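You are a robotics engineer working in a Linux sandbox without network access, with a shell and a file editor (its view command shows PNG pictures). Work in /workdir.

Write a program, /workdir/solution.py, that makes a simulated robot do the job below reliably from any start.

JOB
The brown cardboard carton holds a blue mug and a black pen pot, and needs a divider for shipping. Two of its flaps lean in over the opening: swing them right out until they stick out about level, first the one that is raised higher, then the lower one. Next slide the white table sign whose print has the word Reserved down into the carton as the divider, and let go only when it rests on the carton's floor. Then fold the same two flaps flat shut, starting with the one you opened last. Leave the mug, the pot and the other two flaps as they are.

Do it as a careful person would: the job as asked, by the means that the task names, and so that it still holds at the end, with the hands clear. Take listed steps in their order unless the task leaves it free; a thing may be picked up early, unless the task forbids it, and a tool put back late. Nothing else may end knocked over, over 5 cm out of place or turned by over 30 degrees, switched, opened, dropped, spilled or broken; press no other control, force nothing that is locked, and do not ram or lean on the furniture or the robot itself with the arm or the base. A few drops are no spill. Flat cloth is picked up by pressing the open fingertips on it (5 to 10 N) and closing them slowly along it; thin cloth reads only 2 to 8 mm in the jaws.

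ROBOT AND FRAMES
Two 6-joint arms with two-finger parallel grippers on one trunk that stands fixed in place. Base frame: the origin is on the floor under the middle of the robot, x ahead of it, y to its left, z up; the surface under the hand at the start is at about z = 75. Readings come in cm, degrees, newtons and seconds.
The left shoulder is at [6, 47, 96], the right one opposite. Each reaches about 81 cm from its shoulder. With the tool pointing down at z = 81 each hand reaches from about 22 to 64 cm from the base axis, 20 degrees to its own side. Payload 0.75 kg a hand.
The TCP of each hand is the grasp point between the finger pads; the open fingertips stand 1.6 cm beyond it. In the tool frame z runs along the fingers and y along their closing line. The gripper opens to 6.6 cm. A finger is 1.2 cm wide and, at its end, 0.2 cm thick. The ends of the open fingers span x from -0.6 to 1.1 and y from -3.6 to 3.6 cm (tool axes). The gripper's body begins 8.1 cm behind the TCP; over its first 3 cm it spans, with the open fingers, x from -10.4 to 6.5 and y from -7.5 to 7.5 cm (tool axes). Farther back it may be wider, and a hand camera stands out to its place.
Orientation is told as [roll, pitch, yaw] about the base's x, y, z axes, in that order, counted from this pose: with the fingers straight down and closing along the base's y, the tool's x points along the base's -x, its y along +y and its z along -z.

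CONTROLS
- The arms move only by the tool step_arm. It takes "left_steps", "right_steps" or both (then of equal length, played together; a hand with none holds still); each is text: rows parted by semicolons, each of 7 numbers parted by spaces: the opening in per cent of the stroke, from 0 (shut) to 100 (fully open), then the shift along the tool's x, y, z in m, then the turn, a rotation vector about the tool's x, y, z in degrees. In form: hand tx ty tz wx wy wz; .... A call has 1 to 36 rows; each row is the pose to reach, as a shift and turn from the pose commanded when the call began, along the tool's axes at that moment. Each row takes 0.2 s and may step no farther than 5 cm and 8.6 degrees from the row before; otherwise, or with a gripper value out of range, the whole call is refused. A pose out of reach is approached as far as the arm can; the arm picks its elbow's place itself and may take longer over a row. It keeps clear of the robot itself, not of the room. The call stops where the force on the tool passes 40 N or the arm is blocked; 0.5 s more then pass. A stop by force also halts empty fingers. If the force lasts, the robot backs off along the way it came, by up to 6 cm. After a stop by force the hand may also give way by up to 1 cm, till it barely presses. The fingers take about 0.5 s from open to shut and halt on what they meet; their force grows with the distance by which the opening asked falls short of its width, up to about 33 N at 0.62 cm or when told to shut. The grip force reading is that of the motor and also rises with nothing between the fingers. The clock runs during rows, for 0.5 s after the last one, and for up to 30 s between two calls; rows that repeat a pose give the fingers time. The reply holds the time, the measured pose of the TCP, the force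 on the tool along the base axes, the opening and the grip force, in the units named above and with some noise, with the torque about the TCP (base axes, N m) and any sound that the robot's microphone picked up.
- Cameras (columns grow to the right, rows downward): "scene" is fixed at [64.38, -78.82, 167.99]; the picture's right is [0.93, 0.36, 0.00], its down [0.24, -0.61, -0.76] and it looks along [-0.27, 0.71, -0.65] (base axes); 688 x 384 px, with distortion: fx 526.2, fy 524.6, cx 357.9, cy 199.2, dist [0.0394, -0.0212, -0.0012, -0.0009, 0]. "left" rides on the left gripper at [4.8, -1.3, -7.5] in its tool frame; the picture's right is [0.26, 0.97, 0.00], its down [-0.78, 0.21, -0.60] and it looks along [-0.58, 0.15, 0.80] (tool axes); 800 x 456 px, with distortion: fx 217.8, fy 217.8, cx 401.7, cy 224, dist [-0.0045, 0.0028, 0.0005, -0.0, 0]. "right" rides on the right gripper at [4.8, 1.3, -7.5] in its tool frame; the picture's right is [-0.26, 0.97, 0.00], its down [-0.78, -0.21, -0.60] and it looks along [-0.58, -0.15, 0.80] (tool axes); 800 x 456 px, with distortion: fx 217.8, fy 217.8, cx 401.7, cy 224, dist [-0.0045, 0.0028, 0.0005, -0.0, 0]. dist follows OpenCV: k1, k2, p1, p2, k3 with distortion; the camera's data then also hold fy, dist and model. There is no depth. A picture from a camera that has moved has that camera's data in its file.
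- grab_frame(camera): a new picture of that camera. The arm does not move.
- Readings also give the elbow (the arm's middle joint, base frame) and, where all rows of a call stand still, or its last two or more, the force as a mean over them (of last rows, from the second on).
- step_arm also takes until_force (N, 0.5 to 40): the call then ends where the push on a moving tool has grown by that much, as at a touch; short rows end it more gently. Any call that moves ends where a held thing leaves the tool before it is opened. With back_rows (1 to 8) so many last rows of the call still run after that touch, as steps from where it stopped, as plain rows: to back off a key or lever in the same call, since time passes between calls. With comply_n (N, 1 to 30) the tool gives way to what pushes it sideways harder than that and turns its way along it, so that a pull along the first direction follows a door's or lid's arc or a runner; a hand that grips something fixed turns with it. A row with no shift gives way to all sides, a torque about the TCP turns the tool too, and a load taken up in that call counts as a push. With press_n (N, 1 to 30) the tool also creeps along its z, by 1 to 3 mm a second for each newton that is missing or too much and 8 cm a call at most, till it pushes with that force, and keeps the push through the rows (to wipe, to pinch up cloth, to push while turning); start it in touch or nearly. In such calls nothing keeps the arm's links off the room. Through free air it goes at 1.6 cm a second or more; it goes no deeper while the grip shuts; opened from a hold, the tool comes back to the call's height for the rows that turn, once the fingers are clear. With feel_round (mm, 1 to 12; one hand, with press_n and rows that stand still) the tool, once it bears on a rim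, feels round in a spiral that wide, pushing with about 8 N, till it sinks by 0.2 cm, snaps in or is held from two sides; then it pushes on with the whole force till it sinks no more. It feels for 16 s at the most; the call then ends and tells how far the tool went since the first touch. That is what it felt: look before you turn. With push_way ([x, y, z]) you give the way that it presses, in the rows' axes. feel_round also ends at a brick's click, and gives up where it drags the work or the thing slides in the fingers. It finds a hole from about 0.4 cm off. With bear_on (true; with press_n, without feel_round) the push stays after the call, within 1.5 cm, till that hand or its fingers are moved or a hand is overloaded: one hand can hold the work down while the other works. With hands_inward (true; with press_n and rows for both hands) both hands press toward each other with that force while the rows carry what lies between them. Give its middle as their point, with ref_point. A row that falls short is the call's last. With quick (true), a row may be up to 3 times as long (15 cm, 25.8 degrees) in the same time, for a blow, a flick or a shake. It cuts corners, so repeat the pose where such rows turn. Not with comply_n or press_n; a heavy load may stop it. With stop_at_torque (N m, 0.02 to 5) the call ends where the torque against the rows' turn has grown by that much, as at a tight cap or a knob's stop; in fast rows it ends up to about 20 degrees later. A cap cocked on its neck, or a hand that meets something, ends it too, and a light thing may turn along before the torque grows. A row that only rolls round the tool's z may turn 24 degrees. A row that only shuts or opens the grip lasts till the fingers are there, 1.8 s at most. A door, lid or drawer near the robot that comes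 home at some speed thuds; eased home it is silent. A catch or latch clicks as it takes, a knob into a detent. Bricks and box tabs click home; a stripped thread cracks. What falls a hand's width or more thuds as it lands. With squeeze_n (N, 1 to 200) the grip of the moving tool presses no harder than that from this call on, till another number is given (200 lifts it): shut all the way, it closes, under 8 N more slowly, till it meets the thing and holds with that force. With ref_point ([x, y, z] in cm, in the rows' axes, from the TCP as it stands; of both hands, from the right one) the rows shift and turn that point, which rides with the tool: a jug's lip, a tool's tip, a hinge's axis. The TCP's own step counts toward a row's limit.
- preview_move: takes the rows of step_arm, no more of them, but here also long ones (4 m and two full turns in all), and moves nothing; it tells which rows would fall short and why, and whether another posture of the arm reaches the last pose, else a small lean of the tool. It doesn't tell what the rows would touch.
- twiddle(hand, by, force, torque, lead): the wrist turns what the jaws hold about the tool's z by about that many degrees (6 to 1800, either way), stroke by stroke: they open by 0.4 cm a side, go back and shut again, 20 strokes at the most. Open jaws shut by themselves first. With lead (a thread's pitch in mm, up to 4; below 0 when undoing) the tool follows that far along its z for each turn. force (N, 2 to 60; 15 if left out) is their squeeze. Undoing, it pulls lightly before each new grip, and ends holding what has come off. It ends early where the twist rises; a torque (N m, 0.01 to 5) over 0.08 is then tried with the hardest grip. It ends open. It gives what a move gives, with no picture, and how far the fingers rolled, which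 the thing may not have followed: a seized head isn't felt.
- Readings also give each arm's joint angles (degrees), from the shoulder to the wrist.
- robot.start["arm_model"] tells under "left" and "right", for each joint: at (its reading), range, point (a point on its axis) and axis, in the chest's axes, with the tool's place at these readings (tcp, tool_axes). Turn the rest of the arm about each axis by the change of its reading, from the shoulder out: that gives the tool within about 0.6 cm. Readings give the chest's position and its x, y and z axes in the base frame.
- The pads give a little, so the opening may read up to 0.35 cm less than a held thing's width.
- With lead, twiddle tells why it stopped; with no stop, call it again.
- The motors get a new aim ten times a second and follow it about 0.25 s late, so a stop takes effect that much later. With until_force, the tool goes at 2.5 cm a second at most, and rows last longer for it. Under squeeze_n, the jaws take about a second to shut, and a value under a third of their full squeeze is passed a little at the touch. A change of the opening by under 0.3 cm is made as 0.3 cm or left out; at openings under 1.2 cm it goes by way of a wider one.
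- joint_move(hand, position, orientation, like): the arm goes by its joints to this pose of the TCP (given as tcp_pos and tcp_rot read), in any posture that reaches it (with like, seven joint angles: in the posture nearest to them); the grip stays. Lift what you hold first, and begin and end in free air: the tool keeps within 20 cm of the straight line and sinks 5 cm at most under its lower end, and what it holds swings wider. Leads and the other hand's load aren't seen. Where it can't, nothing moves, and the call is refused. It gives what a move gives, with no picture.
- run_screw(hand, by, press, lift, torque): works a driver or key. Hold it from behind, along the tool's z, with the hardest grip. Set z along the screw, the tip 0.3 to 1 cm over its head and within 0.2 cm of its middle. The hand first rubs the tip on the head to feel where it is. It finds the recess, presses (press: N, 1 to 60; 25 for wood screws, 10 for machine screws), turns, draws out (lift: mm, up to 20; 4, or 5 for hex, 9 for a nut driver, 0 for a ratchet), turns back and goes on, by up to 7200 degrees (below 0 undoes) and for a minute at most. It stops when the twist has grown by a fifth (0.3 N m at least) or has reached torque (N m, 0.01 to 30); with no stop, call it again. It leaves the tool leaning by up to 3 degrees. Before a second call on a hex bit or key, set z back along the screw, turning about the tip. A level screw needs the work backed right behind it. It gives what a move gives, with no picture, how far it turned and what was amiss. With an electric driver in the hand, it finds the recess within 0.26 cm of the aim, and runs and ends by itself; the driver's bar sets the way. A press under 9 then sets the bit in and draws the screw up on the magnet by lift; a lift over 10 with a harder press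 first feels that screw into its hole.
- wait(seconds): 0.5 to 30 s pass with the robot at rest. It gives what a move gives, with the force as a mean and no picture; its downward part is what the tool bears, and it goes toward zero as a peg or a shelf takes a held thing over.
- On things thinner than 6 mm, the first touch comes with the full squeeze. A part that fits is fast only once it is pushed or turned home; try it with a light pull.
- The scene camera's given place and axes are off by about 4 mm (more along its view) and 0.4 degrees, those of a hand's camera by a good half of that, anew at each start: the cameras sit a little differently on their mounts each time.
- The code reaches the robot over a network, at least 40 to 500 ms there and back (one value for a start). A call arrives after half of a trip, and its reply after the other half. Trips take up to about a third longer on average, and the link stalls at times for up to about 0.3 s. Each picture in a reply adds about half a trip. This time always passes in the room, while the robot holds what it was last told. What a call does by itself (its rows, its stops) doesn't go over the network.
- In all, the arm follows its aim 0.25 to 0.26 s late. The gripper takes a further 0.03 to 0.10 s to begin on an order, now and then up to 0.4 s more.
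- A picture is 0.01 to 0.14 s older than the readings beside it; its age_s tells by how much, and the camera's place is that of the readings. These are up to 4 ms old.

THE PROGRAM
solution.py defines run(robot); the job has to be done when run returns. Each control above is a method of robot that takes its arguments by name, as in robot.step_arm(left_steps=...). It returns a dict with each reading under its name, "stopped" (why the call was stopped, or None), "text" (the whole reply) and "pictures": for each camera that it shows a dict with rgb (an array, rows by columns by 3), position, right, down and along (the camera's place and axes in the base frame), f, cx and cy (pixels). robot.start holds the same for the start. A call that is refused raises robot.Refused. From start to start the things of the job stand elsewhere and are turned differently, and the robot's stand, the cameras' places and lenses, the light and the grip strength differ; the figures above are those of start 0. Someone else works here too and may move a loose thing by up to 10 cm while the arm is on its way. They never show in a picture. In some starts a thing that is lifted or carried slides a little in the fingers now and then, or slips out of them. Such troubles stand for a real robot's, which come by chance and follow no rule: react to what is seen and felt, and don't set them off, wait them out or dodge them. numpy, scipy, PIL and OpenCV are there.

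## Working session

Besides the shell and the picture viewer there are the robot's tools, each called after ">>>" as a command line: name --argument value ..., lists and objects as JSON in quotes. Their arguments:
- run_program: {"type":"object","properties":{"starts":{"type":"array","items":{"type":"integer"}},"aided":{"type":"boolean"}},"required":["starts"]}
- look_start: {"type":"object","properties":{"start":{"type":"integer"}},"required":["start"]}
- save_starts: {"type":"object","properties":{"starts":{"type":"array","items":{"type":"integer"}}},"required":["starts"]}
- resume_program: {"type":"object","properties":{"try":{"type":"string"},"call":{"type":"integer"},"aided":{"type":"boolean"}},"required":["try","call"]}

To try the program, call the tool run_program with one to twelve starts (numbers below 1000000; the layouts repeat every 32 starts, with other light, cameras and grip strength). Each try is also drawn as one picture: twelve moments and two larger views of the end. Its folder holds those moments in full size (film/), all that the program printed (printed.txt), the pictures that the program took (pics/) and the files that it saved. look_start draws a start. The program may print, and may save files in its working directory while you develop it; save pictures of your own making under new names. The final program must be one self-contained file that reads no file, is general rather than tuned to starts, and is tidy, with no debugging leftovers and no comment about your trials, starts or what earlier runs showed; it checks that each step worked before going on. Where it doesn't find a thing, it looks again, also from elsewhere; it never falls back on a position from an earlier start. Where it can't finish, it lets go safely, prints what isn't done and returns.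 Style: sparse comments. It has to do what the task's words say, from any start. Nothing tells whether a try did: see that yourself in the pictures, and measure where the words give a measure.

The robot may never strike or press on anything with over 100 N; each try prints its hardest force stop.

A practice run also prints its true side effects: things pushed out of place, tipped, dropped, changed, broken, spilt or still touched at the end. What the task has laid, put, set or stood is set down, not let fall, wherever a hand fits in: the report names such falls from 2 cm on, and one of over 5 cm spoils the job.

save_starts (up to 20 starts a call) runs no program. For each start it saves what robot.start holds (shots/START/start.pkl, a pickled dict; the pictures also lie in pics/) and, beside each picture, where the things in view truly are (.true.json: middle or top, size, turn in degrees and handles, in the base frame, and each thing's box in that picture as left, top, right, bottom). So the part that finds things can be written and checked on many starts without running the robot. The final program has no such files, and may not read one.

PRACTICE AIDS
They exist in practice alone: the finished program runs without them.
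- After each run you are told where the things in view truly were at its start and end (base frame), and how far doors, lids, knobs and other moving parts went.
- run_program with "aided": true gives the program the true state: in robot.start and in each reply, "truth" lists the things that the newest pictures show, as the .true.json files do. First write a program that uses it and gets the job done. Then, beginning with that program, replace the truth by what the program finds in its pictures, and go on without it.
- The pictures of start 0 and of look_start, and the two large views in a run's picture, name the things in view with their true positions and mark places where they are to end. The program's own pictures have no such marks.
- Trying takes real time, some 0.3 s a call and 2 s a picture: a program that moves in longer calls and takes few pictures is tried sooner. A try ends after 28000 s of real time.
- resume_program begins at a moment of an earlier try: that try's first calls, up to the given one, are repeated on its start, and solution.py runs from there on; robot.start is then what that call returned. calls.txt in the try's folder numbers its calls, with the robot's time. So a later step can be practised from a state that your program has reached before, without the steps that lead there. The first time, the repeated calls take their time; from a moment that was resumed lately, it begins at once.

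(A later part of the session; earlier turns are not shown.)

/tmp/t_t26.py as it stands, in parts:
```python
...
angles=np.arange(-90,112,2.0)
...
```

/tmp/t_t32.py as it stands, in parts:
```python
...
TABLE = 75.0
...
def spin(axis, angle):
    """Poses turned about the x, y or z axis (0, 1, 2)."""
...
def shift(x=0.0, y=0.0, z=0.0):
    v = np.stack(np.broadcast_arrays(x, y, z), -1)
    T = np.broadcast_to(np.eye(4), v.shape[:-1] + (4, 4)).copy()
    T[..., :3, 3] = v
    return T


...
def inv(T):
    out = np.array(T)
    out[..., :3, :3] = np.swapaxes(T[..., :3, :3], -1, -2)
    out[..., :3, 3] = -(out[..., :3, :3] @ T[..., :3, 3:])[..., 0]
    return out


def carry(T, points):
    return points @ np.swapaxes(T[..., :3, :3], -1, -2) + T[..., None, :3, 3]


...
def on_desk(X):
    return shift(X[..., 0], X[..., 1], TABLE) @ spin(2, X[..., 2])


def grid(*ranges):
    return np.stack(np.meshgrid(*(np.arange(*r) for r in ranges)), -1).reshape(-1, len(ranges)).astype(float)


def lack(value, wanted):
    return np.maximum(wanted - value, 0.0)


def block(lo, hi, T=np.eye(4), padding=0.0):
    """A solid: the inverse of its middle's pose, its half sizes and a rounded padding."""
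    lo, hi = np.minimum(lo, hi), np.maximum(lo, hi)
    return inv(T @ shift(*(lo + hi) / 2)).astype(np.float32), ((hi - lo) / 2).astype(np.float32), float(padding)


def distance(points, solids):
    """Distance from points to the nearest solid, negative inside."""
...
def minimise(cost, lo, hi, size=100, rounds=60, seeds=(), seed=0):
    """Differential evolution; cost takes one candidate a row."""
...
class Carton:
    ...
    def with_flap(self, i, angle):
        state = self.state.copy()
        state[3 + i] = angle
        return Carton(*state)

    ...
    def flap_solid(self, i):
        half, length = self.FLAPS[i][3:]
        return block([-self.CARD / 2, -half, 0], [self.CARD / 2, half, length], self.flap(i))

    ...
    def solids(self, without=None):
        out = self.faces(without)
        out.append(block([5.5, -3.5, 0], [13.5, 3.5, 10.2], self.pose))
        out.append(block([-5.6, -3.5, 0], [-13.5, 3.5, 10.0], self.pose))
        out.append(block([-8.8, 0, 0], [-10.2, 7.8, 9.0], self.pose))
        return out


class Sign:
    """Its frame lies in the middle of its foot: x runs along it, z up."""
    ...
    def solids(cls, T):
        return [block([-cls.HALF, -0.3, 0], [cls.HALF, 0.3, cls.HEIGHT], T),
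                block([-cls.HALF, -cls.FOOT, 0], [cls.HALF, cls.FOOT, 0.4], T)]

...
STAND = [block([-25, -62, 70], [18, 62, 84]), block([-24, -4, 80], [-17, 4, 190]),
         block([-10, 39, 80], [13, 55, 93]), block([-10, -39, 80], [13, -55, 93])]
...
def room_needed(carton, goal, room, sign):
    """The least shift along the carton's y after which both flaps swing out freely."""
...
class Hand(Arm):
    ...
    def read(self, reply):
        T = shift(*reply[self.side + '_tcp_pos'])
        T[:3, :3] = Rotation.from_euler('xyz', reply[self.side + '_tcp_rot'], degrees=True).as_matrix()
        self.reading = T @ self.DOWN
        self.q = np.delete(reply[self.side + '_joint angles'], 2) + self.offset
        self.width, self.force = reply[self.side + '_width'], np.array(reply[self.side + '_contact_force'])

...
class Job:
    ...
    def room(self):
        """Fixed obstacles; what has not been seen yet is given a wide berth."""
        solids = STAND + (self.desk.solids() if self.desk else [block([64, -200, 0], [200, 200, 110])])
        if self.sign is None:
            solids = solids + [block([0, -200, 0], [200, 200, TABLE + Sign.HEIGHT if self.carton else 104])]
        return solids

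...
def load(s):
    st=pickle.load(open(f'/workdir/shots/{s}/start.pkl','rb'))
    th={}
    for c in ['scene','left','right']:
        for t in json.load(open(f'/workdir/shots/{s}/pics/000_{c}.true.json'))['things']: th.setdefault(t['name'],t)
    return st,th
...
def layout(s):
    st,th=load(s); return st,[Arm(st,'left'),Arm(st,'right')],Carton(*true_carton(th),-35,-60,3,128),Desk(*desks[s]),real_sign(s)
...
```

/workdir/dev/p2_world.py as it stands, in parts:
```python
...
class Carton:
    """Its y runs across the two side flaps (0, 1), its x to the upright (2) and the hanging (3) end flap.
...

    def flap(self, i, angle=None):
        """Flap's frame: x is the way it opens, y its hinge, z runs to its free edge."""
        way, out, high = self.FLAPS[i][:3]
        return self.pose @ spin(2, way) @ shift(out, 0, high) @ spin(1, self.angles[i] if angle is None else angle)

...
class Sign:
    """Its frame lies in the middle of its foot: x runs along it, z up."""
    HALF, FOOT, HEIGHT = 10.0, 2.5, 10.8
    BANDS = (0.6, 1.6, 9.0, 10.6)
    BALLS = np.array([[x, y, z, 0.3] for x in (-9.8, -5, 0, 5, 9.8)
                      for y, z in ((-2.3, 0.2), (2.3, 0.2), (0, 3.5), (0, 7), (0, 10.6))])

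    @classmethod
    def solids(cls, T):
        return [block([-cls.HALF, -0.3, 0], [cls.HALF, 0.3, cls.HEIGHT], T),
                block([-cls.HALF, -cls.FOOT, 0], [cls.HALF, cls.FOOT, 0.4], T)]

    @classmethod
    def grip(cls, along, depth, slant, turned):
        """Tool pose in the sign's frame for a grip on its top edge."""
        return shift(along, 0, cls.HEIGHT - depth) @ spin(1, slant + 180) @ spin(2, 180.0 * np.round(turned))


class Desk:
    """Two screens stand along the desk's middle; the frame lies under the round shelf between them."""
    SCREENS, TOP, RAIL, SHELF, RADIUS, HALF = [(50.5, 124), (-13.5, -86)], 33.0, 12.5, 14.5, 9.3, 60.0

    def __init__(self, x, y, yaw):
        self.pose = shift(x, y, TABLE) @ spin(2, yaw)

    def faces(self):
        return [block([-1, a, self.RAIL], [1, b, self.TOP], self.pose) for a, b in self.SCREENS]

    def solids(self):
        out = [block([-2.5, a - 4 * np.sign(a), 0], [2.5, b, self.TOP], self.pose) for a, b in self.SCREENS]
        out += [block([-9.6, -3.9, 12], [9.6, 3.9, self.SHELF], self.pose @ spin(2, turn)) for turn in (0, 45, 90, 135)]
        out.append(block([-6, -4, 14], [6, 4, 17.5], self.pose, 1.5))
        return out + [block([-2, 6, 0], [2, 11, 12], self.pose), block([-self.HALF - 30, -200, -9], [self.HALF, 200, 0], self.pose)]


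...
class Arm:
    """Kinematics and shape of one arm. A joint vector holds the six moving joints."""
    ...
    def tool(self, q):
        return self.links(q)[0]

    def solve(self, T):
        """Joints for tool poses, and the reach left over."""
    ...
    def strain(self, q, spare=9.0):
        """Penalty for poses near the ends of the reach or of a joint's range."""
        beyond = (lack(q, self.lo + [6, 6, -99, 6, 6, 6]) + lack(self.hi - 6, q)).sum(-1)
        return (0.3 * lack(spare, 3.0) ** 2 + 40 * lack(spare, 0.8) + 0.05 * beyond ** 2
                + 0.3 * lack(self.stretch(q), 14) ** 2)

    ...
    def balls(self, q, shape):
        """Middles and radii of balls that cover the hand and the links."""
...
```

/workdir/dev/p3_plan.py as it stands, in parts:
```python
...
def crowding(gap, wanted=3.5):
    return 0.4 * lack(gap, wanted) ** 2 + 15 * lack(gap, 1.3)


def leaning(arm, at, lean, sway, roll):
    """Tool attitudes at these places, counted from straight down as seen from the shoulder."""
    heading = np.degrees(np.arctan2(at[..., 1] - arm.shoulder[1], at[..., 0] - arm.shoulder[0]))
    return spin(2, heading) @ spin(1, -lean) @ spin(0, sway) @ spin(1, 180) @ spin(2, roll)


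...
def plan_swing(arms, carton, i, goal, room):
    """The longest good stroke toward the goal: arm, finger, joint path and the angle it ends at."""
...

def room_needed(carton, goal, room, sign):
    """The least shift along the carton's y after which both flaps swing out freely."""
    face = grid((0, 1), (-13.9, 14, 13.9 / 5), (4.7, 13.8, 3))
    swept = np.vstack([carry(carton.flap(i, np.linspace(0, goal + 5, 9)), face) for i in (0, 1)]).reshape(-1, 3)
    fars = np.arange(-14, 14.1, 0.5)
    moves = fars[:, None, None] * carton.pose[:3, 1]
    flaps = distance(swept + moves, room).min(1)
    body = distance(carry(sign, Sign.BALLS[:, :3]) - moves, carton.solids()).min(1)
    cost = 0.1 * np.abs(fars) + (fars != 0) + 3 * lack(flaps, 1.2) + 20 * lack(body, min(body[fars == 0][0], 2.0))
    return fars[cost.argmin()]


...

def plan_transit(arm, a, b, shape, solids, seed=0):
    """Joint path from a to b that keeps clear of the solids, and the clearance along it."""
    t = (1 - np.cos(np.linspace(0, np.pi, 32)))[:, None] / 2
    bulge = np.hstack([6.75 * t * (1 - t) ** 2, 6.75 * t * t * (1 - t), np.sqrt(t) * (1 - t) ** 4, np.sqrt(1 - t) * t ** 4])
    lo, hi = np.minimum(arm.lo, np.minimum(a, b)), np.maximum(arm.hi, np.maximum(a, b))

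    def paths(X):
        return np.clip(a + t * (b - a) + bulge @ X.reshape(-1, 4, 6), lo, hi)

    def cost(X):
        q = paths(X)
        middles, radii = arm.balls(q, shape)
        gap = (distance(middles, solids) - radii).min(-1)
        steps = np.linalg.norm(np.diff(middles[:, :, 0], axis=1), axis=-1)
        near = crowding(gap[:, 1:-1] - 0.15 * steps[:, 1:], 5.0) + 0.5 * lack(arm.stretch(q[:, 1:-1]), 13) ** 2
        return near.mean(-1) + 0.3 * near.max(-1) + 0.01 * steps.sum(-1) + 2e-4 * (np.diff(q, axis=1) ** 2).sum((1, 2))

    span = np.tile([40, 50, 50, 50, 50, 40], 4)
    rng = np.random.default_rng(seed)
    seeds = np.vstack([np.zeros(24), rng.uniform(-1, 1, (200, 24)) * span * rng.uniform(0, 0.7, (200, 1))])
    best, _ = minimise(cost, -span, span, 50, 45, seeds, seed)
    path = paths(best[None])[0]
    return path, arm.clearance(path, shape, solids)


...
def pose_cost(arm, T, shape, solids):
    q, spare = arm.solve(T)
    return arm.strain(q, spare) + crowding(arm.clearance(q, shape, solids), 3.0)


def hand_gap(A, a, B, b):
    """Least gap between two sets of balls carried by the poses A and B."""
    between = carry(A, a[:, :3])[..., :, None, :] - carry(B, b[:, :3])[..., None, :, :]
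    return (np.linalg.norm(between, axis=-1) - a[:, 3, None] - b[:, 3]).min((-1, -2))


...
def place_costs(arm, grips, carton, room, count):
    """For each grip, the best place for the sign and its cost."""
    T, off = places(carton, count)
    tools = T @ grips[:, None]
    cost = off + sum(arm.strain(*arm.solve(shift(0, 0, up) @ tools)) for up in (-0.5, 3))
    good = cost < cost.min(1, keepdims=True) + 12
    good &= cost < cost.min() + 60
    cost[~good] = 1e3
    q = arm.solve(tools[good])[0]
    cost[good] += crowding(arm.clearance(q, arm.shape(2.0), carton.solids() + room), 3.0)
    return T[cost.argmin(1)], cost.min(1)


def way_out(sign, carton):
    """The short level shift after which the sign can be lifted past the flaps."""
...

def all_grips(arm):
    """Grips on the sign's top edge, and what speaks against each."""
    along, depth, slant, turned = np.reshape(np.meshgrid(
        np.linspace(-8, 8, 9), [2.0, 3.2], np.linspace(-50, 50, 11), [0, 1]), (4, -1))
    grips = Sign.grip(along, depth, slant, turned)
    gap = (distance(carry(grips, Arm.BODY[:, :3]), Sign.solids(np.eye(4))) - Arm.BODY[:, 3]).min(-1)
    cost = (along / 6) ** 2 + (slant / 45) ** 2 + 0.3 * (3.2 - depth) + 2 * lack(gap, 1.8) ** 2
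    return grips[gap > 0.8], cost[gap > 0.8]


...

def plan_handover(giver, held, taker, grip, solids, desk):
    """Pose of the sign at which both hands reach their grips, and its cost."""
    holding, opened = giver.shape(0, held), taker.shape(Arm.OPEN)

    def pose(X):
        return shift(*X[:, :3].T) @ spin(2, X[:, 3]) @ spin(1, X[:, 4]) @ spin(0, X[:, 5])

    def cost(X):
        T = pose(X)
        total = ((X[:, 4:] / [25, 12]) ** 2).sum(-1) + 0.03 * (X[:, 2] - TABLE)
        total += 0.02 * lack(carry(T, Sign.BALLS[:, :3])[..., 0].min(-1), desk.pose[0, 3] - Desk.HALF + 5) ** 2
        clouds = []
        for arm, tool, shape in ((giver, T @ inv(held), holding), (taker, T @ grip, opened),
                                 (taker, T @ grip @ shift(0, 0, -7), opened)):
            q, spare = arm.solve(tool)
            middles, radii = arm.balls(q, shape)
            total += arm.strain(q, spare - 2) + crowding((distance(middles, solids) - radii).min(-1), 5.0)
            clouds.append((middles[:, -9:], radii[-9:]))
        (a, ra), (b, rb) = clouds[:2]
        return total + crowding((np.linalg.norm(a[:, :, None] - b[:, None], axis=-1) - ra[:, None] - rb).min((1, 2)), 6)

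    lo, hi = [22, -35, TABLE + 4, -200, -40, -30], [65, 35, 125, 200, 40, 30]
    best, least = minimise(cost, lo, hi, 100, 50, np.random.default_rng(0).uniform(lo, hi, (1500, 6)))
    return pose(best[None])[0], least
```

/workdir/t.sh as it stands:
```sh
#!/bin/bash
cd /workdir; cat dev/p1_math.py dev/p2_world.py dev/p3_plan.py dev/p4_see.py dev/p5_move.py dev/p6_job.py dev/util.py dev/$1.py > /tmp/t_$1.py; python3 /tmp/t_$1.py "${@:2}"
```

View /workdir/start0/pics/000_scene.png

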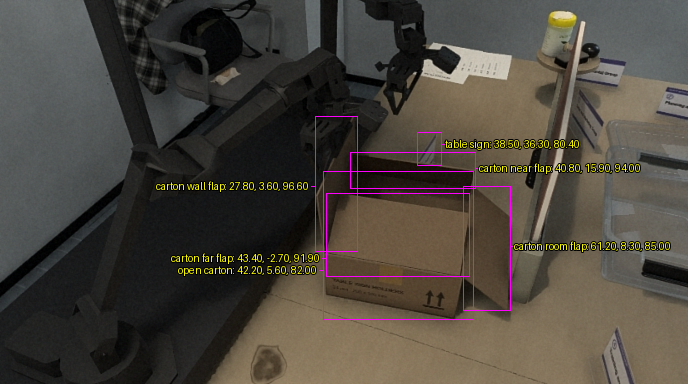

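View /workdir/runs/010_start0/film.png

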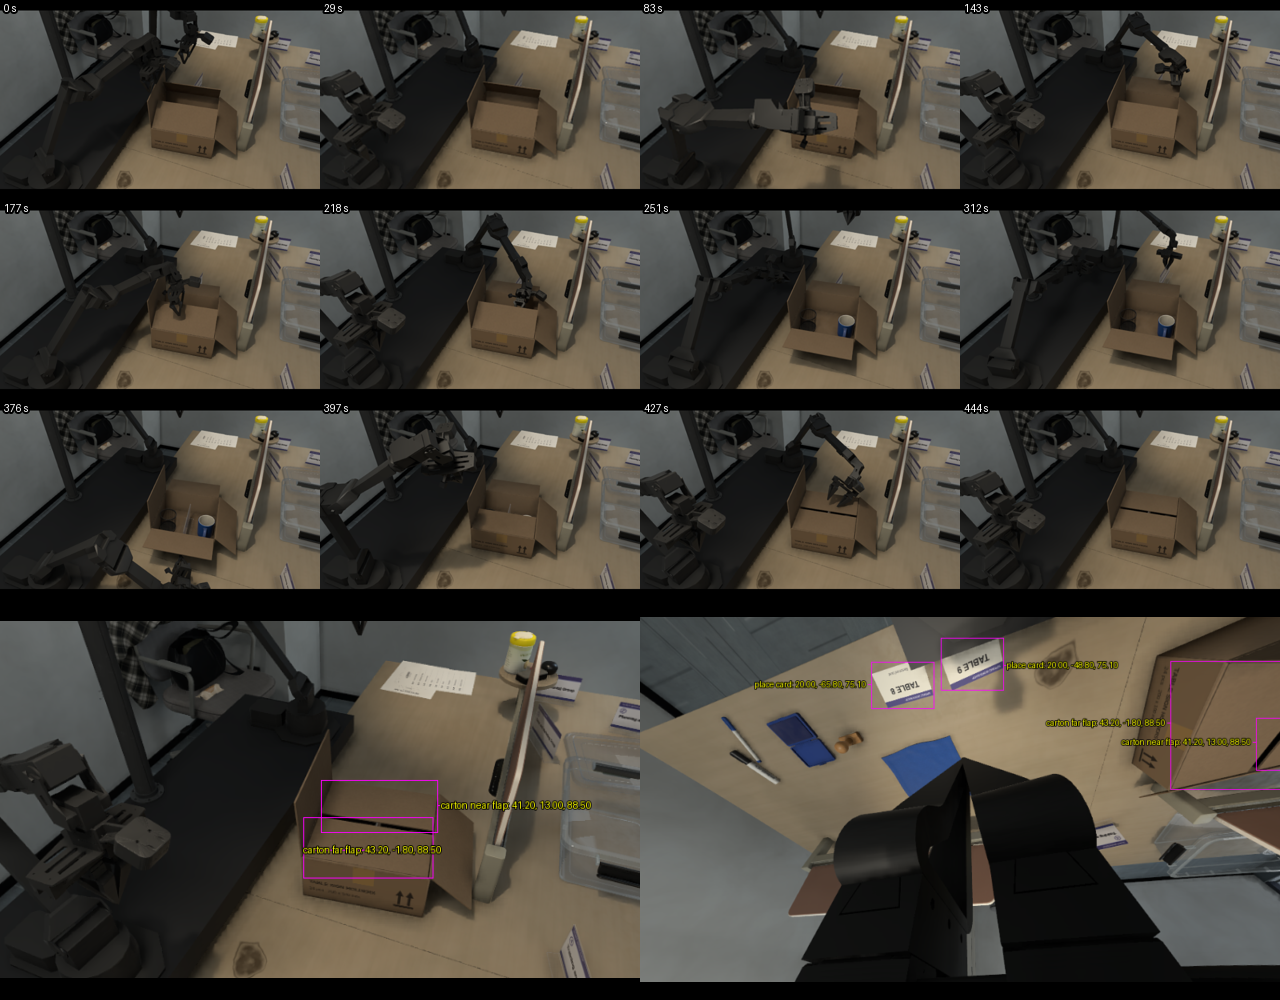

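```bash
cd /workdir && cut -c1-200 runs/010_start0/printed.txt | head -120
```

```text
   5   13s find_carton()  C [ 42.5   4.8 188.2 -35.8 -36.7   3.5 127.9] dC [ 0.3 -0.8  0.2] true [-35.1, -60.2, 3.0] [7s]
  30   93s calibrate()  C [ 42.6   5.4 187.9 -35.9 -38.3   3.4 127.3] dC [ 0.4 -0.2 -0.1] true [-35.1, -60.2, 3.0] [99s]
     offsets [array([-0. , -0.1, -0.3, -0.3,  0.1,  0.5]), array([ 0.2, -0.2, -0.4, -2.2,  0.5,  0.4])] scene [ 0.5 -0.6 -0.4 -0.2 -0.1  0.2] 7
  30   93s find_desk()  C [ 42.6   5.4 187.9 -35.9 -38.3   3.4 127.3] dC [ 0.4 -0.2 -0.1] true [-35.1, -60.2, 3.0] [5s]
     desk [ 70.6 -41.7]
        fit_sign [ 23.6 -50.7  75.   -0.   -0.   87.7] share 0.38 left [1.8 1.  0.  0.1 0.1 1.7]
        fit_sign [38.7 35.9 75.  -0.  -0.  85.5] share 0.73 left [0.8 0.7 0.  0.1 0.1 0.9]
        fit_sign [39.8 36.5 75.  -0.  -0.  85.2] share 0.87 left [0.5 0.5 0.  0.1 0.1 1.1]
        fit_sign [39.8 36.5 75.  -0.  -0.  85.3] share 0.87 left [0.5 0.5 0.  0.1 0.1 1.1]
        word_match 0.59
        fit_sign [40.7 36.1 75.  -0.  -0.  84.4] share 0.91 left [0.5 0.5 0.  0.1 0.1 1.2]
        fit_sign [40.  35.9 75.  -0.  -0.  85.1] share 0.92 left [0.4 0.3 0.  0.1 0.1 0.8]
        word_match 0.61
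  38  117s inspect_sign(1,)  C [ 42.6   5.4 187.9 -35.9 -38.3   3.4 127.3] dC [ 0.4 -0.2 -0.1] true [-35.1, -60.2, 3.0] [31s]
  38  117s find_sign()  C [ 42.6   5.4 187.9 -35.9 -38.3   3.4 127.3] dC [ 0.4 -0.2 -0.1] true [-35.1, -60.2, 3.0] dS [ 1.5 -0.4 -0. ] yaw -1 tilt 0/0 [50s]
        plan_swing cost 0.3 left finger 1 to 98
  44  137s track_carton() True C [ 42.6   5.6 187.7 -35.9 -38.5   3.7 127.1] dC [ 0.4  0.  -0.3] true [-35.1, -60.2, 3.0] dS [ 1.5 -0.4 -0. ] yaw -1 tilt 0/0 [0s]
        peek 89.7 [-9.   3.7  1.9]
        peek 100.8 [-18.3   9.8  -0.2]
        peek 100.8 [ 1.4  0.3 -7.9]
  50  147s stroke(0, 98) left C [ 42.6   5.4 187.9  98.  -38.3   3.4 127.3] dC [ 0.4 -0.2 -0.1] true [100.8, -60.4, 3.0] dS [ 1.5 -0.4 -0. ] yaw -1 tilt 0/0 [41s]
  54  156s track_carton(0,) True C [ 42.6   5.3 188.1 100.3 -38.5   3.7 127.2] dC [ 0.4 -0.3  0.1] true [100.8, -60.4, 3.0] dS [ 1.5 -0.4 -0. ] yaw -1 tilt 0/0 [3s]
        plan_swing cost 0.9 right finger 1 to 72
  59  177s track_carton() True C [ 42.5   5.4 187.8 100.6 -39.1   3.3 127. ] dC [ 0.3 -0.2 -0.2] true [100.8, -61.1, 3.0] dS [ 1.5 -0.4 -0. ] yaw -1 tilt 0/0 [4s]
        peek -63.7 [1.9 2.1 4.1]
        peek -63.7 [2.3 2.7 3.8]
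        peek -63.7 [-18.1 -18.4  -6. ]
  65  189s stroke(1, 72) right C [ 42.6   5.3 188.1 100.3  72.    3.7 127.2] dC [ 0.4 -0.3  0.1] true [100.8, -63.7, 3.0] dS [ 1.5 -0.4 -0. ] yaw -1 tilt 0/0 [41s]
  69  196s track_carton(1,) True C [ 42.6   5.5 187.7 100.9 -64.1   3.7 127.6] dC [ 0.4 -0.1 -0.3] true [100.8, -63.7, 3.0] dS [ 1.5 -0.4 -0. ] yaw -1 tilt 0/0 [2s]
        plan_swing cost 2.4 left finger 0 to 72
  73  218s track_carton() True C [ 42.7   5.6 187.4 100.8 -63.7   4.  127.8] dC [ 0.5  0.  -0.6] true [100.8, -63.7, 3.0] dS [ 1.5 -0.4 -0. ] yaw -1 tilt 0/0 [0s]
        peek 62.7 [-15.5  17.9   3.7]
        peek 73.2 [ 3.3 -2.3  4.9]
        peek 78.3 [ 17.8 -20.9  -6.7]
  79  228s stroke(1, 72) left C [ 42.6   5.5 187.7 100.9  72.    3.7 127.6] dC [ 0.4 -0.1 -0.3] true [100.8, 78.3, 3.0] dS [ 1.5 -0.4 -0. ] yaw -1 tilt 0/0 [43s]
  83  236s track_carton(1,) True C [ 42.5   5.6 187.9 101.3  78.2   3.8 127.8] dC [ 0.3  0.  -0.1] true [100.8, 78.3, 3.0] dS [ 1.5 -0.4 -0. ] yaw -1 tilt 0/0 [6s]
        fit_sign [40.4 37.2 75.   0.  -0.  85.7] share 0.83 left [0.6 0.6 0.  0.1 0.1 1.2]
        fit_sign [40.4 37.2 75.   0.  -0.  85.8] share 0.83 left [0.6 0.7 0.  0.1 0.1 1.2]
        word_match 0.47
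  87  250s inspect_sign(0,)  C [ 42.5   5.6 187.9 101.3  78.2   3.8 127.8] dC [ 0.3  0.  -0.1] true [100.8, 78.3, 3.0] dS [ 1.5 -0.4 -0. ] yaw -1 tilt 0/0 [15s]
        plan_sign cost 0.6 left [2.  0.  8.8] left False
  95  279s grasp()  C [ 42.5   5.6 187.9 101.3  78.2   3.8 127.8] dC [ 0.3  0.  -0.1] true [99.9, 78.3, 3.0] dS [ 0.3  1.  -0.1] yaw -0 tilt 0/0 [4s]
  99  286s pick()  C [ 42.5   5.6 187.9 101.3  78.2   3.8 127.8] dC [ 0.3  0.  -0.1] true [97.6, 78.3, 3.0] dS [ 0.2  1.  -0.2] yaw 0 tilt 0/1 [55s]
        fit_sign [40.6 49.7 79.9  4.  -2.4 86.4] share 0.57 left [0.7 0.4 0.6 1.4 1.5 1.1]
        fit_sign [40.7 47.4 80.   5.9 -0.4 88.8] share 0.55 left [0.5 0.4 0.5 1.4 1.1 1.2]
        fit_sign [40.9 47.9 80.   5.4 -0.4 89.2] share 0.66 left [0.5 0.4 0.4 1.4 0.9 1.3]
 112  311s see_held()  C [ 42.5   5.6 187.9 101.3  78.2   3.8 127.8] dC [ 0.3  0.  -0.1] true [97.6, 78.3, 3.0] dS [-0.1  0.9 -0.7] yaw 0 tilt 0/1 [41s]
 115  321s track_carton() True C [ 42.6   5.8 187.6  98.5  78.9   4.  128.1] dC [ 0.4  0.2 -0.4] true [97.6, 78.3, 3.0] dS [-0.1  0.8 -0.7] yaw 0 tilt 0/1 [0s]
down 2.5 [-0.1  0.1  2.3] [ 2.8 -1.8  4. ]
down 2.0 [-0.   0.1  1.9] [ 4.4 -3.4  4.6]
down 1.5 [-0.1  0.1  1.3] [ 1.9 -2.4  4.7]
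down 1.0 [-0.1  0.1  0.8] [ 3.3 -2.3  4.2]
down 0.5 [-0.1  0.   0.4] [ 3.8 -3.   4.9]
down 0.0 [-0. -0. -0.] [ 3.7 -2.7  4.9]
down -0.5 [ 0.  -0.1 -0.2] [ 2.  -2.3  7.2]
down -1.0 [ 0.1 -0.2 -0.2] [ 2.5 -1.7 12.8]
 130  350s set_down()  C [ 42.6   5.8 187.6  98.5  78.9   4.  128.1] dC [ 0.4  0.2 -0.4] true [97.7, 78.5, 3.0] dS [0.3 1.2 0. ] yaw -0 tilt 0/0 [41s]
 134  357s track_carton() True C [ 42.6   5.8 187.8  98.4  79.    3.5 127.8] dC [ 0.4  0.2 -0.2] true [97.7, 78.5, 3.0] dS [0.3 1.2 0. ] yaw -0 tilt 0/0 [2s]
        plan_swing cost 0.1 right finger 0 to -92
 140  376s track_carton() True C [ 42.6   5.9 187.6  98.5  79.    3.9 128.1] dC [ 0.4  0.3 -0.4] true [97.7, 78.5, 3.0] dS [0.3 1.2 0. ] yaw -0 tilt 0/0 [0s]
        peek -82.8 [-15.9 -13.6  -0.7]
  !! call 143 step_arm ['heard: thud']
        peek -90.0 [11.3  4.  14. ]
        peek -90.0 [-1.7 -2.2 -8.9]
 146  389s stroke(1, -92) right C [ 42.6   5.8 187.8  98.4 -90.    3.5 127.8] dC [ 0.4  0.2 -0.2] true [97.9, -90.0, 3.0] dS [0.3 1.2 0. ] yaw -0 tilt 0/0 [39s]
 150  396s track_carton(1,) True C [ 42.6   5.5 187.6  98.  -89.4   3.5 127.3] dC [ 0.4 -0.1 -0.4] true [97.9, -90.0, 3.0] dS [0.3 1.2 0. ] yaw -0 tilt 0/0 [2s]
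        plan_swing cost 0.4 left finger 1 to -91
 155  416s track_carton() True C [ 42.7   5.5 187.5  98.1 -89.7   3.9 128.2] dC [ 0.5 -0.1 -0.5] true [97.9, -90.0, 3.0] dS [0.3 1.2 0. ] yaw -0 tilt 0/0 [0s]
        peek -78.0 [ 4.6 -0.7  5.6]
  !! call 158 step_arm ['heard: thud']
        peek -90.0 [11.9 -0.8 13.8]
        peek -90.0 [10.1 -4.4 -3.9]
 161  428s stroke(0, -92) left C [ 42.6   5.5 187.6 -90.  -89.4   3.5 127.3] dC [ 0.4 -0.1 -0.4] true [-90.0, -90.0, 3.1] dS [0.3 1.2 0. ] yaw -0 tilt 0/0 [41s]
 165  436s track_carton(0,) True C [ 42.7   5.5 187.7 -89.4 -89.1   4.1 127.9] dC [ 0.5 -0.1 -0.3] true [-90.0, -90.0, 3.1] dS [0.3 1.2 0. ] yaw -0 tilt 0/0 [2s]
```

```bash
cd /workdir && cat > dev/t33.py <<'E'
ims=[]
for s in range(32):
    st,arms,C,D,S=layout(s); room=STAND+D.solids()
    far=room_needed(C,95,room,on_desk(np.array([50,160,0.])))
    im=np.full((250,200,3),255,np.uint8)
    def px(P): return np.round(np.c_[(P[:,0]-5)*1.9,(65-P[:,1])*1.9]).astype(np.int32)
    def box(sol,col):
        T,h,_=sol; P=carry(inv(T),grid((-1,2,2),(-1,2,2),(-1,2,2))*h)
        cv2.polylines(im,[cv2.convexHull(px(P))],True,col,1,cv2.LINE_AA)
    for b in D.solids()[:-1]+STAND: box(b,(150,150,150))
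    for b in C.with_flap(0,95).with_flap(1,95).solids(): box(b,(0,90,200))
    box(C.with_flap(0,95).flap_solid(0),(0,0,255))
    for b in Sign.solids(S): box(b,(200,0,150))
    cv2.putText(im,'%d %.1f'%(s,far),(100,14),0,0.45,(0,0,0))
    ims.append(im)
cv2.imwrite('/tmp/lay.png',np.vstack([np.hstack(ims[k:k+8]) for k in range(0,32,8)]))
E
OMP_NUM_THREADS=1 ./t.sh t33; cat dev/t28.py; python3 -c "
import json
for t in json.load(open('shots/0/pics/000_scene.true.json'))['things']: print(t)"
```

```text
for s in range(32):
    st,arms,C,D,S=layout(s); room=STAND+D.solids()
    far=room_needed(C,95,room,S if s!=8 else on_desk(np.array([50,60,0.])))
    if far:
        r=[plan_push(a,C,far,e,room+Sign.solids(S)) for e in (0,1) for a in arms]
        k=np.argmin([c for _,c in r]); T=inv(C.pose)@arms[k%2].tool(r[k][0][1])
        print(s,far,np.array([c for _,c in r]),T[:3,3],T[:3,2])
{'name': 'carton near flap', 'centre': [40.8, 15.9, 94.0], 'moves': 'turns', 'axis': [-0.99, -0.14, 0.0], 'pivot': [40.2, 19.8, 88.5], 'now': -35.1, 'shut_open': [-90.0, 104.0], 'box': [350, 152, 475, 188]}
{'name': 'carton far flap', 'centre': [43.4, -2.7, 91.9], 'moves': 'turns', 'axis': [0.99, 0.14, 0.0], 'pivot': [44.2, -8.6, 88.5], 'now': -60.2, 'shut_open': [-90.0, 72.0], 'box': [326, 193, 469, 276]}
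{'name': 'table sign', 'centre': [38.5, 36.3, 80.4], 'size': [20.0, 5.0, 10.8], 'yaw': -94.0, 'tilt': 0, 'foot_top_z': [75.0, 85.7], 'box': [417, 132, 441, 165]}
{'name': 'carton wall flap', 'centre': [27.8, 3.6, 96.6], 'moves': 'turns', 'axis': [0.14, -0.99, 0.0], 'pivot': [28.2, 3.6, 89.0], 'now': 3.0, 'shut_open': [-90.0, 3.0], 'box': [315, 116, 357, 251]}
{'name': 'pen pot', 'centre': [32.8, 4.3, 80.3], 'size': [8.0, 8.0, 9.8], 'yaw': -172.0, 'tilt': 0, 'foot_top_z': [75.4, 85.2]}
{'name': 'open carton', 'centre': [42.2, 5.6, 82.0], 'size': [28.7, 29.0, 14.0], 'yaw': -172.0, 'tilt': 0, 'foot_top_z': [75.0, 89.0], 'box': [323, 171, 473, 319]}
{'name': 'mug', 'centre': [51.9, 5.1, 80.1], 'size': [11.6, 7.8, 9.5], 'yaw': -82.0, 'tilt': 0, 'foot_top_z': [75.4, 84.9], 'handles': [[52.6, -0.2, 80.9]]}
{'name': 'carton room flap', 'centre': [61.2, 8.3, 85.0], 'moves': 'turns', 'axis': [-0.14, 0.99, 0.0], 'pivot': [56.2, 7.6, 89.0], 'now': 128.2, 'shut_open': [-90.0, 128.0], 'box': [463, 186, 510, 310]}
```

View /tmp/lay.png

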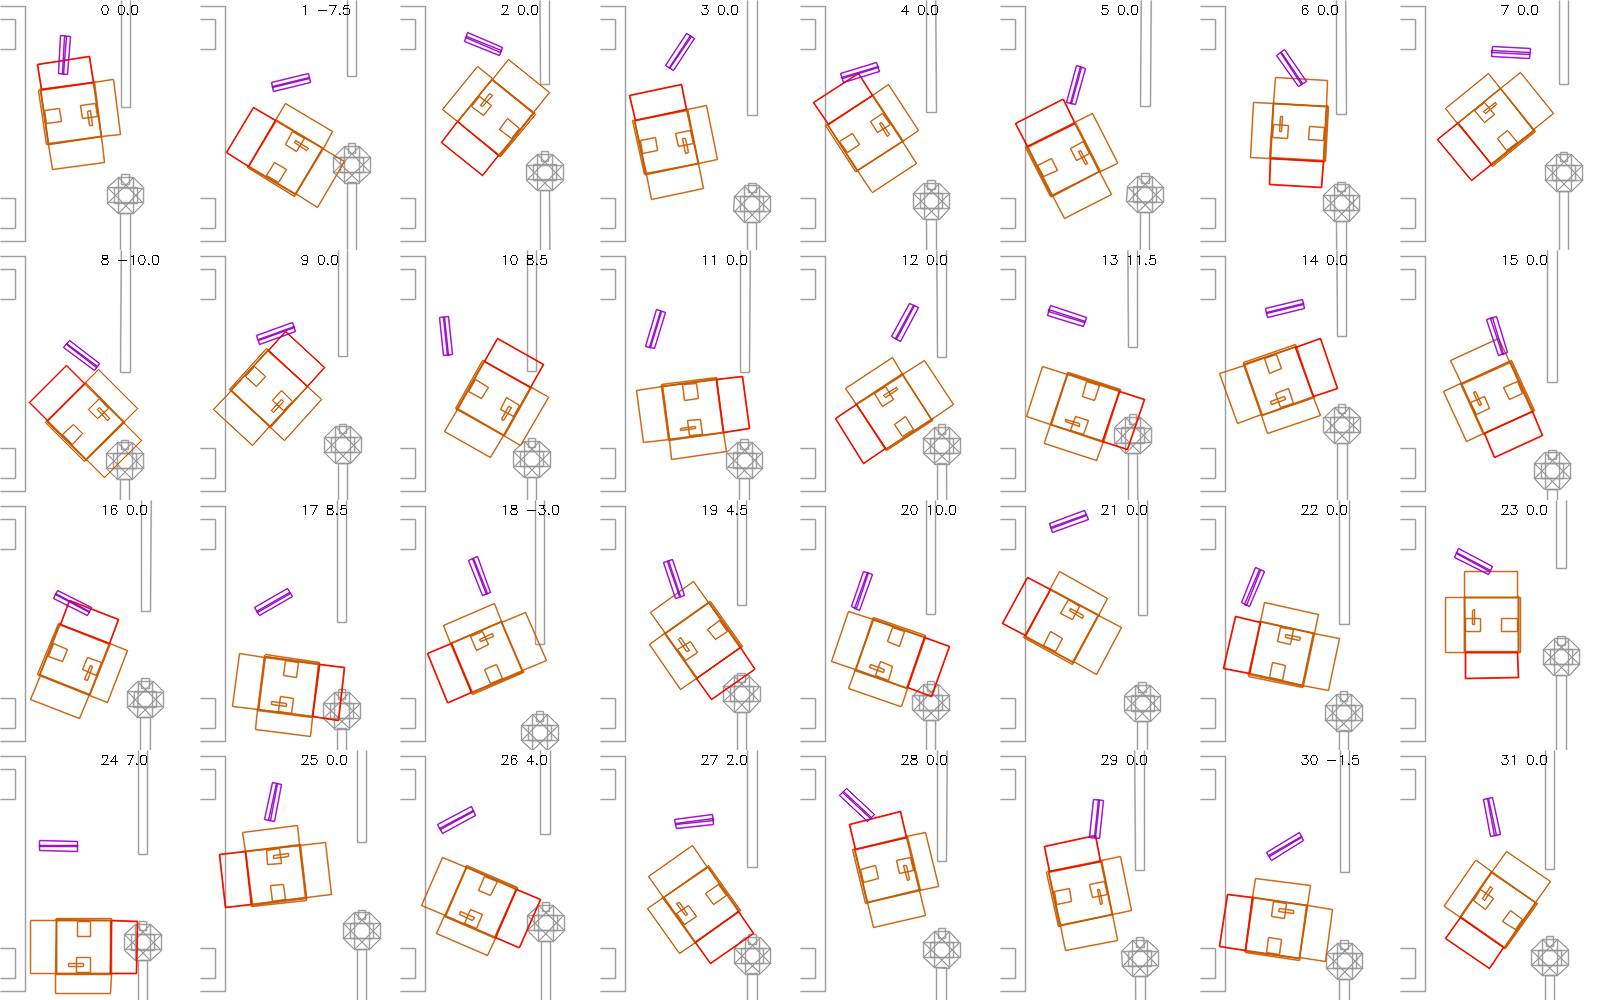

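```bash
cd /workdir && cp -r dev dev_bak_010 && python3 - <<'E'
import re
p=open('dev/p2_world.py').read()
p=p.replace('''    def flap(self, i, angle=None):
''','''    def slid(self, far):
        return Carton(*(self.pose @ shift(y=far))[:2, 3], *self.state[2:])

    def flap(self, i, angle=None):
''')
p=p.replace('''    SCREENS, TOP''','''    SCREENS, TOP''')
p=p.replace("block([-2.5, a - 4 * np.sign(a), 0], [2.5, b, self.TOP], self.pose) for a, b in self.SCREENS]","block([-2.0, a - 4 * np.sign(a), 0], [2.0, b, self.TOP], self.pose) for a, b in self.SCREENS]")
open('dev/p2_world.py','w').write(p)

p=open('dev/p3_plan.py').read()
a=p.index('def room_needed'); b=p.index('def plan_transit')
p=p[:a]+'''def room_needed(arms, carton, goal, room):
    """The least shift along the carton's y after which both flaps swing out freely and can be lifted again."""
    face = grid((0, 1), (-13.9, 14, 13.9 / 5), (4.7, 13.8, 3))
    swept = np.vstack([carry(carton.flap(i, np.linspace(0, goal + 5, 9)), face) for i in (0, 1)]).reshape(-1, 3)
    fars = np.arange(-14, 14.1, 0.5)
    gaps = distance(swept + fars[:, None, None] * carton.pose[:3, 1], room).min(1)
    cost = np.where(fars == 0, 20 * lack(gaps, 0.4), 2 + 0.1 * np.abs(fars) + 5 * lack(gaps, 1.8))
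    found = []
    for _ in range(4):
        far = fars[cost.argmin()]
        opened = carton.slid(far).with_flap(0, goal + 3).with_flap(1, goal + 3)
        lifting = max(plan_swing(arms, opened, i, goal - 30, room)[0] for i in (0, 1))
        found.append((cost.min() + lack(6, lifting), far))
        cost[np.abs(fars - far) < 4] = np.inf
        if min(found)[0] < cost.min():
            break
    return min(found)[1]


def plan_push(arm, carton, far, i, room):
    """Joint path along which the shut hand slides the carton along its y, and its cost.

    The hand pushes on the wall under flap i or, where that flap leans toward it, squarely on its free edge.
    """
    ahead, shape, fingers = i == (far > 0), arm.shape(), 2 * len(Arm.FINGER)
    by_edge, others = ahead and carton.angles[i] < 0, carton.solids()
    if by_edge:
        frame = carton.flap(i) @ shift(z=Carton.FLAPS[i][4]) @ spin(1, 90) @ spin(2, 180)
        pushed = others.pop(i)
    else:
        frame = carton.flap(i, 0) @ spin(2, 180 * ahead)
        pushed = block([0.15, -Carton.HALF_X, 0], [-10, Carton.HALF_X, -Carton.HEIGHT], frame)
        del others[4 + i]
    travel = np.r_[-2.0, np.linspace(0, abs(far), 5), abs(far) - 2.0] * np.sign(far)

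    def poses(X):
        at = (frame @ shift(*X[:, :3].T))[:, :3, 3]
        T = leaning(arm, at, *X[:, 3:].T)
        T[:, :3, 3] = at - 1.6 * T[:, :3, 2]
        return shift(*travel * carton.pose[:3, 1:2]) @ T[:, None]

    def cost(X):
        T = poses(X)
        q, spare = arm.solve(T)
        middles, radii = arm.balls(q, shape)
        own, rest = (distance(middles[:, 1], solids) - radii for solids in ([pushed], others))
        total = (arm.strain(q, spare) + crowding((distance(middles, room) - radii).min(-1), 2.5)).max(-1)
        if by_edge:
            x, _, z = np.moveaxis(Arm.RIDGES @ np.swapaxes(T[:, 1, :3, :3], 1, 2) @ frame[:3, :3], -1, 0)
            total += (np.degrees(np.arctan2(x, z)).min(-1) / 8) ** 2 + (np.abs(carton.angles[i] + 65) / 8) ** 2 + 1
        return (total + 30 * np.abs(own[:, :fingers].min(-1)) + crowding(rest[:, :fingers].min(-1) + 1.0, 2.5)
                + crowding(np.minimum(own, rest)[:, fingers:].min(-1)) + (X[:, 1] / 3) ** 2 + 0.2 * (X[:, 2] + 4.5) ** 2)

    lo, hi = [-2, -11.5, -9, -45, -90, -180], [6, 11.5, -2.5, 100, 90, 180]
    best, least = minimise(cost, lo, hi, 120, 120, np.random.default_rng(0).uniform(lo, hi, (5000, 6)))
    return arm.solve(poses(best[None])[0])[0], least


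'''+p[b:]
open('dev/p3_plan.py','w').write(p)
E
cat > dev/t28.py <<'E'
for s in eval(sys.argv[1]):
    t0=time.time()
    st,arms,C,D,S=layout(s); room=STAND+D.solids()
    far=room_needed(arms,C,95,room)
    print(s,far,'[%.0f]'%(time.time()-t0),end=' ')
    if far:
        if far<0: C=C.with_flap(0,97)
        r=[plan_push(a,C,far,e,room+Sign.solids(S)) for e in (0,1) for a in arms]
        k=np.argmin([c for _,c in r]); T=inv(C.pose)@arms[k%2].tool(r[k][0][1])
        print(np.array([c for _,c in r]),T[:3,3],T[:3,2],end=' ')
        C2=C.slid(far).with_flap(0,-90).with_flap(1,-90)
        print('back',np.array([plan_push(a,C2,-far,int(far>0),room)[1] for a in arms]), 'sign gap %.1f'%min(distance(carry(S,Sign.BALLS[:,:3]),C.slid(f).solids()).min() for f in np.linspace(0,far,6)),end='')
    print(flush=True)
E
export OMP_NUM_THREADS=1; (./t.sh t28 "range(0,16)" > /tmp/a.txt 2>&1 &  sleep 1; cp dev/t28.py dev/t28b.py; ./t.sh t28b "range(16,32)" > /tmp/b.txt 2>&1; wait); cat /tmp/a.txt /tmp/b.txt
```

```text
0 0.0 [3] 
1 -8.0 [1] [  6.8   0.5 512.5   7.3] [  0.1 -12.9  10.2] [-0.  -0.3 -0.9] back [0. 0.] sign gap 4.6
2 0.0 [2] 
3 0.0 [2] 
4 0.0 [1] 
5 0.0 [3] 
6 0.0 [2] 
7 0.0 [1] 
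8 -10.5 [1] [  74.     0.3 1030.8    6.6] [ -0.2 -13.   10.1] [ 0.1 -0.5 -0.9] back [0. 0.] sign gap 0.4
9 0.0 [1] 
10 9.0 [2] [ 1.4 96.2 39.6  1.5] [  3.3 -16.   10.7] [-0.6  0.6 -0.4] back [122.4   0. ] sign gap 16.2
11 8.0 [10] [140.9  90.7  39.1   1.5] [-0.1  0.4 19. ] [ 0.  -0.2 -1. ] back [1.5 0.1] sign gap 20.2
12 0.0 [4] 
13 12.0 [1] [362.7  22.7  55.8   1.6] [-0.3  0.3 18.9] [ 0.1 -0.2 -1. ] back [0.2 0.1] sign gap 26.3
14 0.0 [1] 
15 0.0 [1] 
16 0.0 [3] 
17 8.5 [3] [772.8  34.3 257.1   1.5] [ 0.1  0.3 18.9] [ 0.  -0.2 -1. ] back [10.9  0.1] sign gap 21.0
18 -3.5 [2] [ 8.1  0.1 24.4 71.3] [  0.  -12.9  10.1] [-0.  -0.6 -0.8] back [4.6 0. ] sign gap 6.6
19 5.5 [1] [572.7   4.   43.6   1.9] [-1.6  0.4 19.1] [ 0.5 -0.1 -0.9] back [0.  2.2] sign gap 5.2
20 10.5 [2] [390.3  34.5  51.3   1.5] [-0.1  0.2 18.7] [ 0.1 -0.2 -1. ] back [0.1 0.1] sign gap 2.4
21 0.0 [1] 
22 0.0 [2] 
23 0.0 [2] 
24 7.0 [2] [836.1  23.  331.5   1.5] [ 0.   0.3 18.9] [-0.1 -0.2 -1. ] back [29.6  0.6] sign gap 36.4
25 0.0 [2] 
26 4.5 [1] [292.6   7.   31.8   1.5] [ 0.   0.3 18.9] [ 0.  -0.2 -1. ] back [0.  0.1] sign gap 17.9
27 2.5 [1] [965.4   1.4 152.1   1.7] [ -2.6 -16.   11. ] [ 0.6  0.6 -0.5] back [0.  0.1] sign gap 19.6
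28 0.0 [3] 
29 0.0 [2] 
30 -4.0 [2] [ 25.8   0.1 371.3   5.9] [  0.1 -12.9  10.1] [-0.1 -0.6 -0.8] back [1.9 0.1] sign gap 12.3
31 0.0 [2] 
```

```bash
cd /workdir && python3 - <<'E'
p=open('dev/p3_plan.py').read()
a=p.index('def all_grips'); b=p.index('def plan_handover')
p=p[:a]+'''def all_grips():
    """Grips on the sign's top edge and on the long edges of its foot, and what speaks against each."""
    along, depth, slant, turned = grid((-8, 9, 2), (2.0, 3.3, 1.2), (-50, 51, 10), (0, 2)).T
    grips = [Sign.grip(along, depth, slant, turned)]
    cost = [(along / 6) ** 2 + (slant / 45) ** 2 + 0.3 * (3.2 - depth)]
    along, side, slant, turned = grid((-6, 7, 3), (-1, 2, 2), (-45, 46, 15), (0, 2)).T
    grips.append(Sign.foot_grip(along, side, slant, turned))
    cost.append(3 + (along / 4) ** 2 + (slant / 30) ** 2)
    grips, cost = np.vstack(grips), np.concatenate(cost)
    gap = (distance(carry(grips, Arm.BODY[:, :3]), Sign.solids(np.eye(4))) - Arm.BODY[:, 3]).min(-1)
    return grips[gap > 0.8], (cost + 2 * lack(gap, 1.8) ** 2)[gap > 0.8]


def pick_costs(arm, grips, sign, carton, room):
    out, solids = way_out(sign, carton), carton.solids() + room
    tools, shape = sign @ grips, arm.shape(Sign.opening(sign))
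    return (pose_cost(arm, tools, shape, solids) + pose_cost(arm, tools @ shift(0, 0, -6), shape, solids)
            + arm.strain(*arm.solve(shift(0, 0, 3) @ out @ tools)))


def passing_costs(arm, grip, grips):
    """The cost of a handover from one grip to each of the others."""
    return 4 + crowding(hand_gap(grip, arm.shape(), grips, arm.shape(Arm.OPEN)), 4.0)


def onward_costs(arms, carton, room):
    """For each arm and grip, the cost of getting the sign into the carton, with up to two handovers."""
    grips, own = all_grips()
    passing = np.array([passing_costs(arms[0], grip, grips) for grip in grips])
    cost = own + [place_costs(arm, grips, carton, room, 120)[1] for arm in arms]
    for _ in range(2):
        cost = np.minimum(cost, own + (passing + cost[::-1, None]).min(-1))
    return cost


def plan_aside(arm, held, near, cartons, room):
    """A free place on the desk near that point where the hand can set the sign down."""
    rng = np.random.default_rng(0)
    T = on_desk(rng.uniform([25, -60, -180], [70, 70, 180], (6000, 3))) @ Sign.RESTS[rng.integers(3, size=6000)]
    solids = [solid for carton in cartons for solid in carton.solids()]
    gap = distance(carry(T, Sign.BALLS[:, :3]), solids + room[:-1]).min(-1)
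    cost = sum(pose_cost(arm, shift(z=up) @ T @ inv(held), arm.shape(3.5), solids + room) for up in (0, 5))
    return T[np.argmin(cost + lack(gap, 6.0) ** 2 + 0.1 * np.linalg.norm(T[:, :2, 3] - near[:2], axis=1) + 9 * (T[:, 2, 2] < 0))]


'''+p[b:]
p=p.replace("total = ((X[:, 4:] / [25, 12]) ** 2).sum(-1) + 0.03","total = 2 * np.log1p((X[:, 4:] / [35, 17]) ** 2).sum(-1) + 0.03")
p=p.replace("lo, hi = [22, -35, TABLE + 4, -200, -40, -30], [65, 35, 125, 200, 40, 30]\n    best, least = minimise(cost, lo, hi, 100, 50, np.random.default_rng(0).uniform(lo, hi, (1500, 6)))",
"roll = 30 if min(-grip[2, 2], -held[2, 2]) > 0.3 else 120\n    lo, hi = [22, -35, TABLE + 4, -200, -40, -roll], [65, 35, 125, 200, 40, roll]\n    best, least = minimise(cost, lo, hi, 100, 50, np.random.default_rng(0).uniform(lo, hi, (50 * roll, 6)))")
p=p.replace('''    good = cost < cost.min(1, keepdims=True) + 12
''','''    cost[grips[:, 2, 2] > -0.3] += 500
    good = cost < cost.min(1, keepdims=True) + 12
''')
open('dev/p3_plan.py','w').write(p)

p=open('dev/p2_world.py').read()
p=p.replace('''
    @classmethod
    def solids(cls, T):''','''    RESTS = shift(z=[0, 2.44, 2.44]) @ spin(0, [0, 103, -103])   # standing, or fallen on either face

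    @classmethod
    def solids(cls, T):''',1)
p=p.replace('''spin(2, 180.0 * np.round(turned))
''','''spin(2, 180 * turned)

    @classmethod
    def foot_grip(cls, along, side, slant, turned):
        return shift(along, side * (cls.FOOT - 0.3), 0.2) @ spin(0, -90 * side) @ spin(1, slant + 180) @ spin(2, 180 * turned)

    @staticmethod
    def opening(T):
        """How wide the jaws open to pick the sign up from that pose."""
        return Arm.OPEN if T[2, 2] > 0.5 else 4.5
''')
open('dev/p2_world.py','w').write(p)
E
sed -n 45,75p dev/p2_world.py; grep -n "spare" dev/p2_world.py | head; ls runs/010_start2/pics | head -80 | tr '\n' ' '; grep -n "see_held\|grasp\|pick" runs/010_start2/printed.txt | cut -c1-60
```

```text
        out.append(block([5.5, -3.5, 0], [13.5, 3.5, 10.2], self.pose))
        out.append(block([-5.6, -3.5, 0], [-13.5, 3.5, 10.0], self.pose))
        out.append(block([-8.8, 0, 0], [-10.2, 7.8, 9.0], self.pose))
        return out


class Sign:
    """Its frame lies in the middle of its foot: x runs along it, z up."""
    HALF, FOOT, HEIGHT = 10.0, 2.5, 10.8
    BANDS = (0.6, 1.6, 9.0, 10.6)
    BALLS = np.array([[x, y, z, 0.3] for x in (-9.8, -5, 0, 5, 9.8)
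                      for y, z in ((-2.3, 0.2), (2.3, 0.2), (0, 3.5), (0, 7), (0, 10.6))])
    RESTS = shift(z=[0, 2.44, 2.44]) @ spin(0, [0, 103, -103])   # standing, or fallen on either face

    @classmethod
    def solids(cls, T):
        return [block([-cls.HALF, -0.3, 0], [cls.HALF, 0.3, cls.HEIGHT], T),
                block([-cls.HALF, -cls.FOOT, 0], [cls.HALF, cls.FOOT, 0.4], T)]

    @classmethod
    def grip(cls, along, depth, slant, turned):
        """Tool pose in the sign's frame for a grip on its top edge."""
        return shift(along, 0, cls.HEIGHT - depth) @ spin(1, slant + 180) @ spin(2, 180 * turned)

    @classmethod
    def foot_grip(cls, along, side, slant, turned):
        return shift(along, side * (cls.FOOT - 0.3), 0.2) @ spin(0, -90 * side) @ spin(1, slant + 180) @ spin(2, 180 * turned)

    @staticmethod
    def opening(T):
        """How wide the jaws open to pick the sign up from that pose."""
154:    def strain(self, q, spare=9.0):
157:        return (0.3 * lack(spare, 3.0) ** 2 + 40 * lack(spare, 0.8) + 0.05 * beyond ** 2
000_left.json 000_left.png 000_right.json 000_right.png 000_scene.json 000_scene.png 006_scene.json 006_scene.png 007_scene.json 007_scene.png 011_left.json 011_left.png 015_left.json 015_left.png 019_left.json 019_left.png 025_right.json 025_right.png 029_right.json 029_right.png 034_right.json 034_right.png 040_left.json 040_left.png 041_scene.json 041_scene.png 044_scene.json 044_scene.png 045_left.json 045_left.png 047_scene.json 047_scene.png 049_scene.json 049_scene.png 051_scene.json 051_scene.png 055_left.json 055_left.png 056_scene.json 056_scene.png 060_scene.json 060_scene.png 061_left.json 061_left.png 063_scene.json 063_scene.png 065_scene.json 065_scene.png 067_scene.json 067_scene.png 070_left.json 070_left.png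 071_scene.json 071_scene.png 075_left.json 075_left.png 076_scene.json 076_scene.png 084_left.json 084_left.png 085_scene.json 085_scene.png 089_left.json 089_left.png 097_right.json 097_right.png 098_scene.json 098_scene.png 109_left.json 109_left.png 110_scene.json 110_scene.png 112_scene.json 112_scene.png 127_right.json 127_right.png 133_right.json 133_right.png 134_scene.json 134_scene.png 31:  72  183s grasp()  C [ 54.9   3.3 320.8  99.1  73.4   2.
32:  76  186s pick()  C [ 54.9   3.3 320.8  99.1  73.4   2.3
35:  81  201s see_held()  C [ 54.9   3.3 320.8  99.1  73.4  
36:  85  215s grasp()  C [ 54.9   3.3 320.8  99.1  73.4   2.
39:  91  227s see_held()  C [ 54.9   3.3 320.8  99.1  73.4  
```

```bash
cd /workdir && python3 - <<'E'
import cv2,numpy as np
d='runs/010_start2/pics/'
ims=[cv2.imread(d+n+'.png') for n in ['075_left','084_left','089_left','097_right']]
ims=[(255*(i/255.)**0.7).astype(np.uint8) for i in ims]
cv2.imwrite('/tmp/m.png',np.vstack([np.hstack(ims[:2]),np.hstack(ims[2:])]))
E
```

```text
(no output)
```

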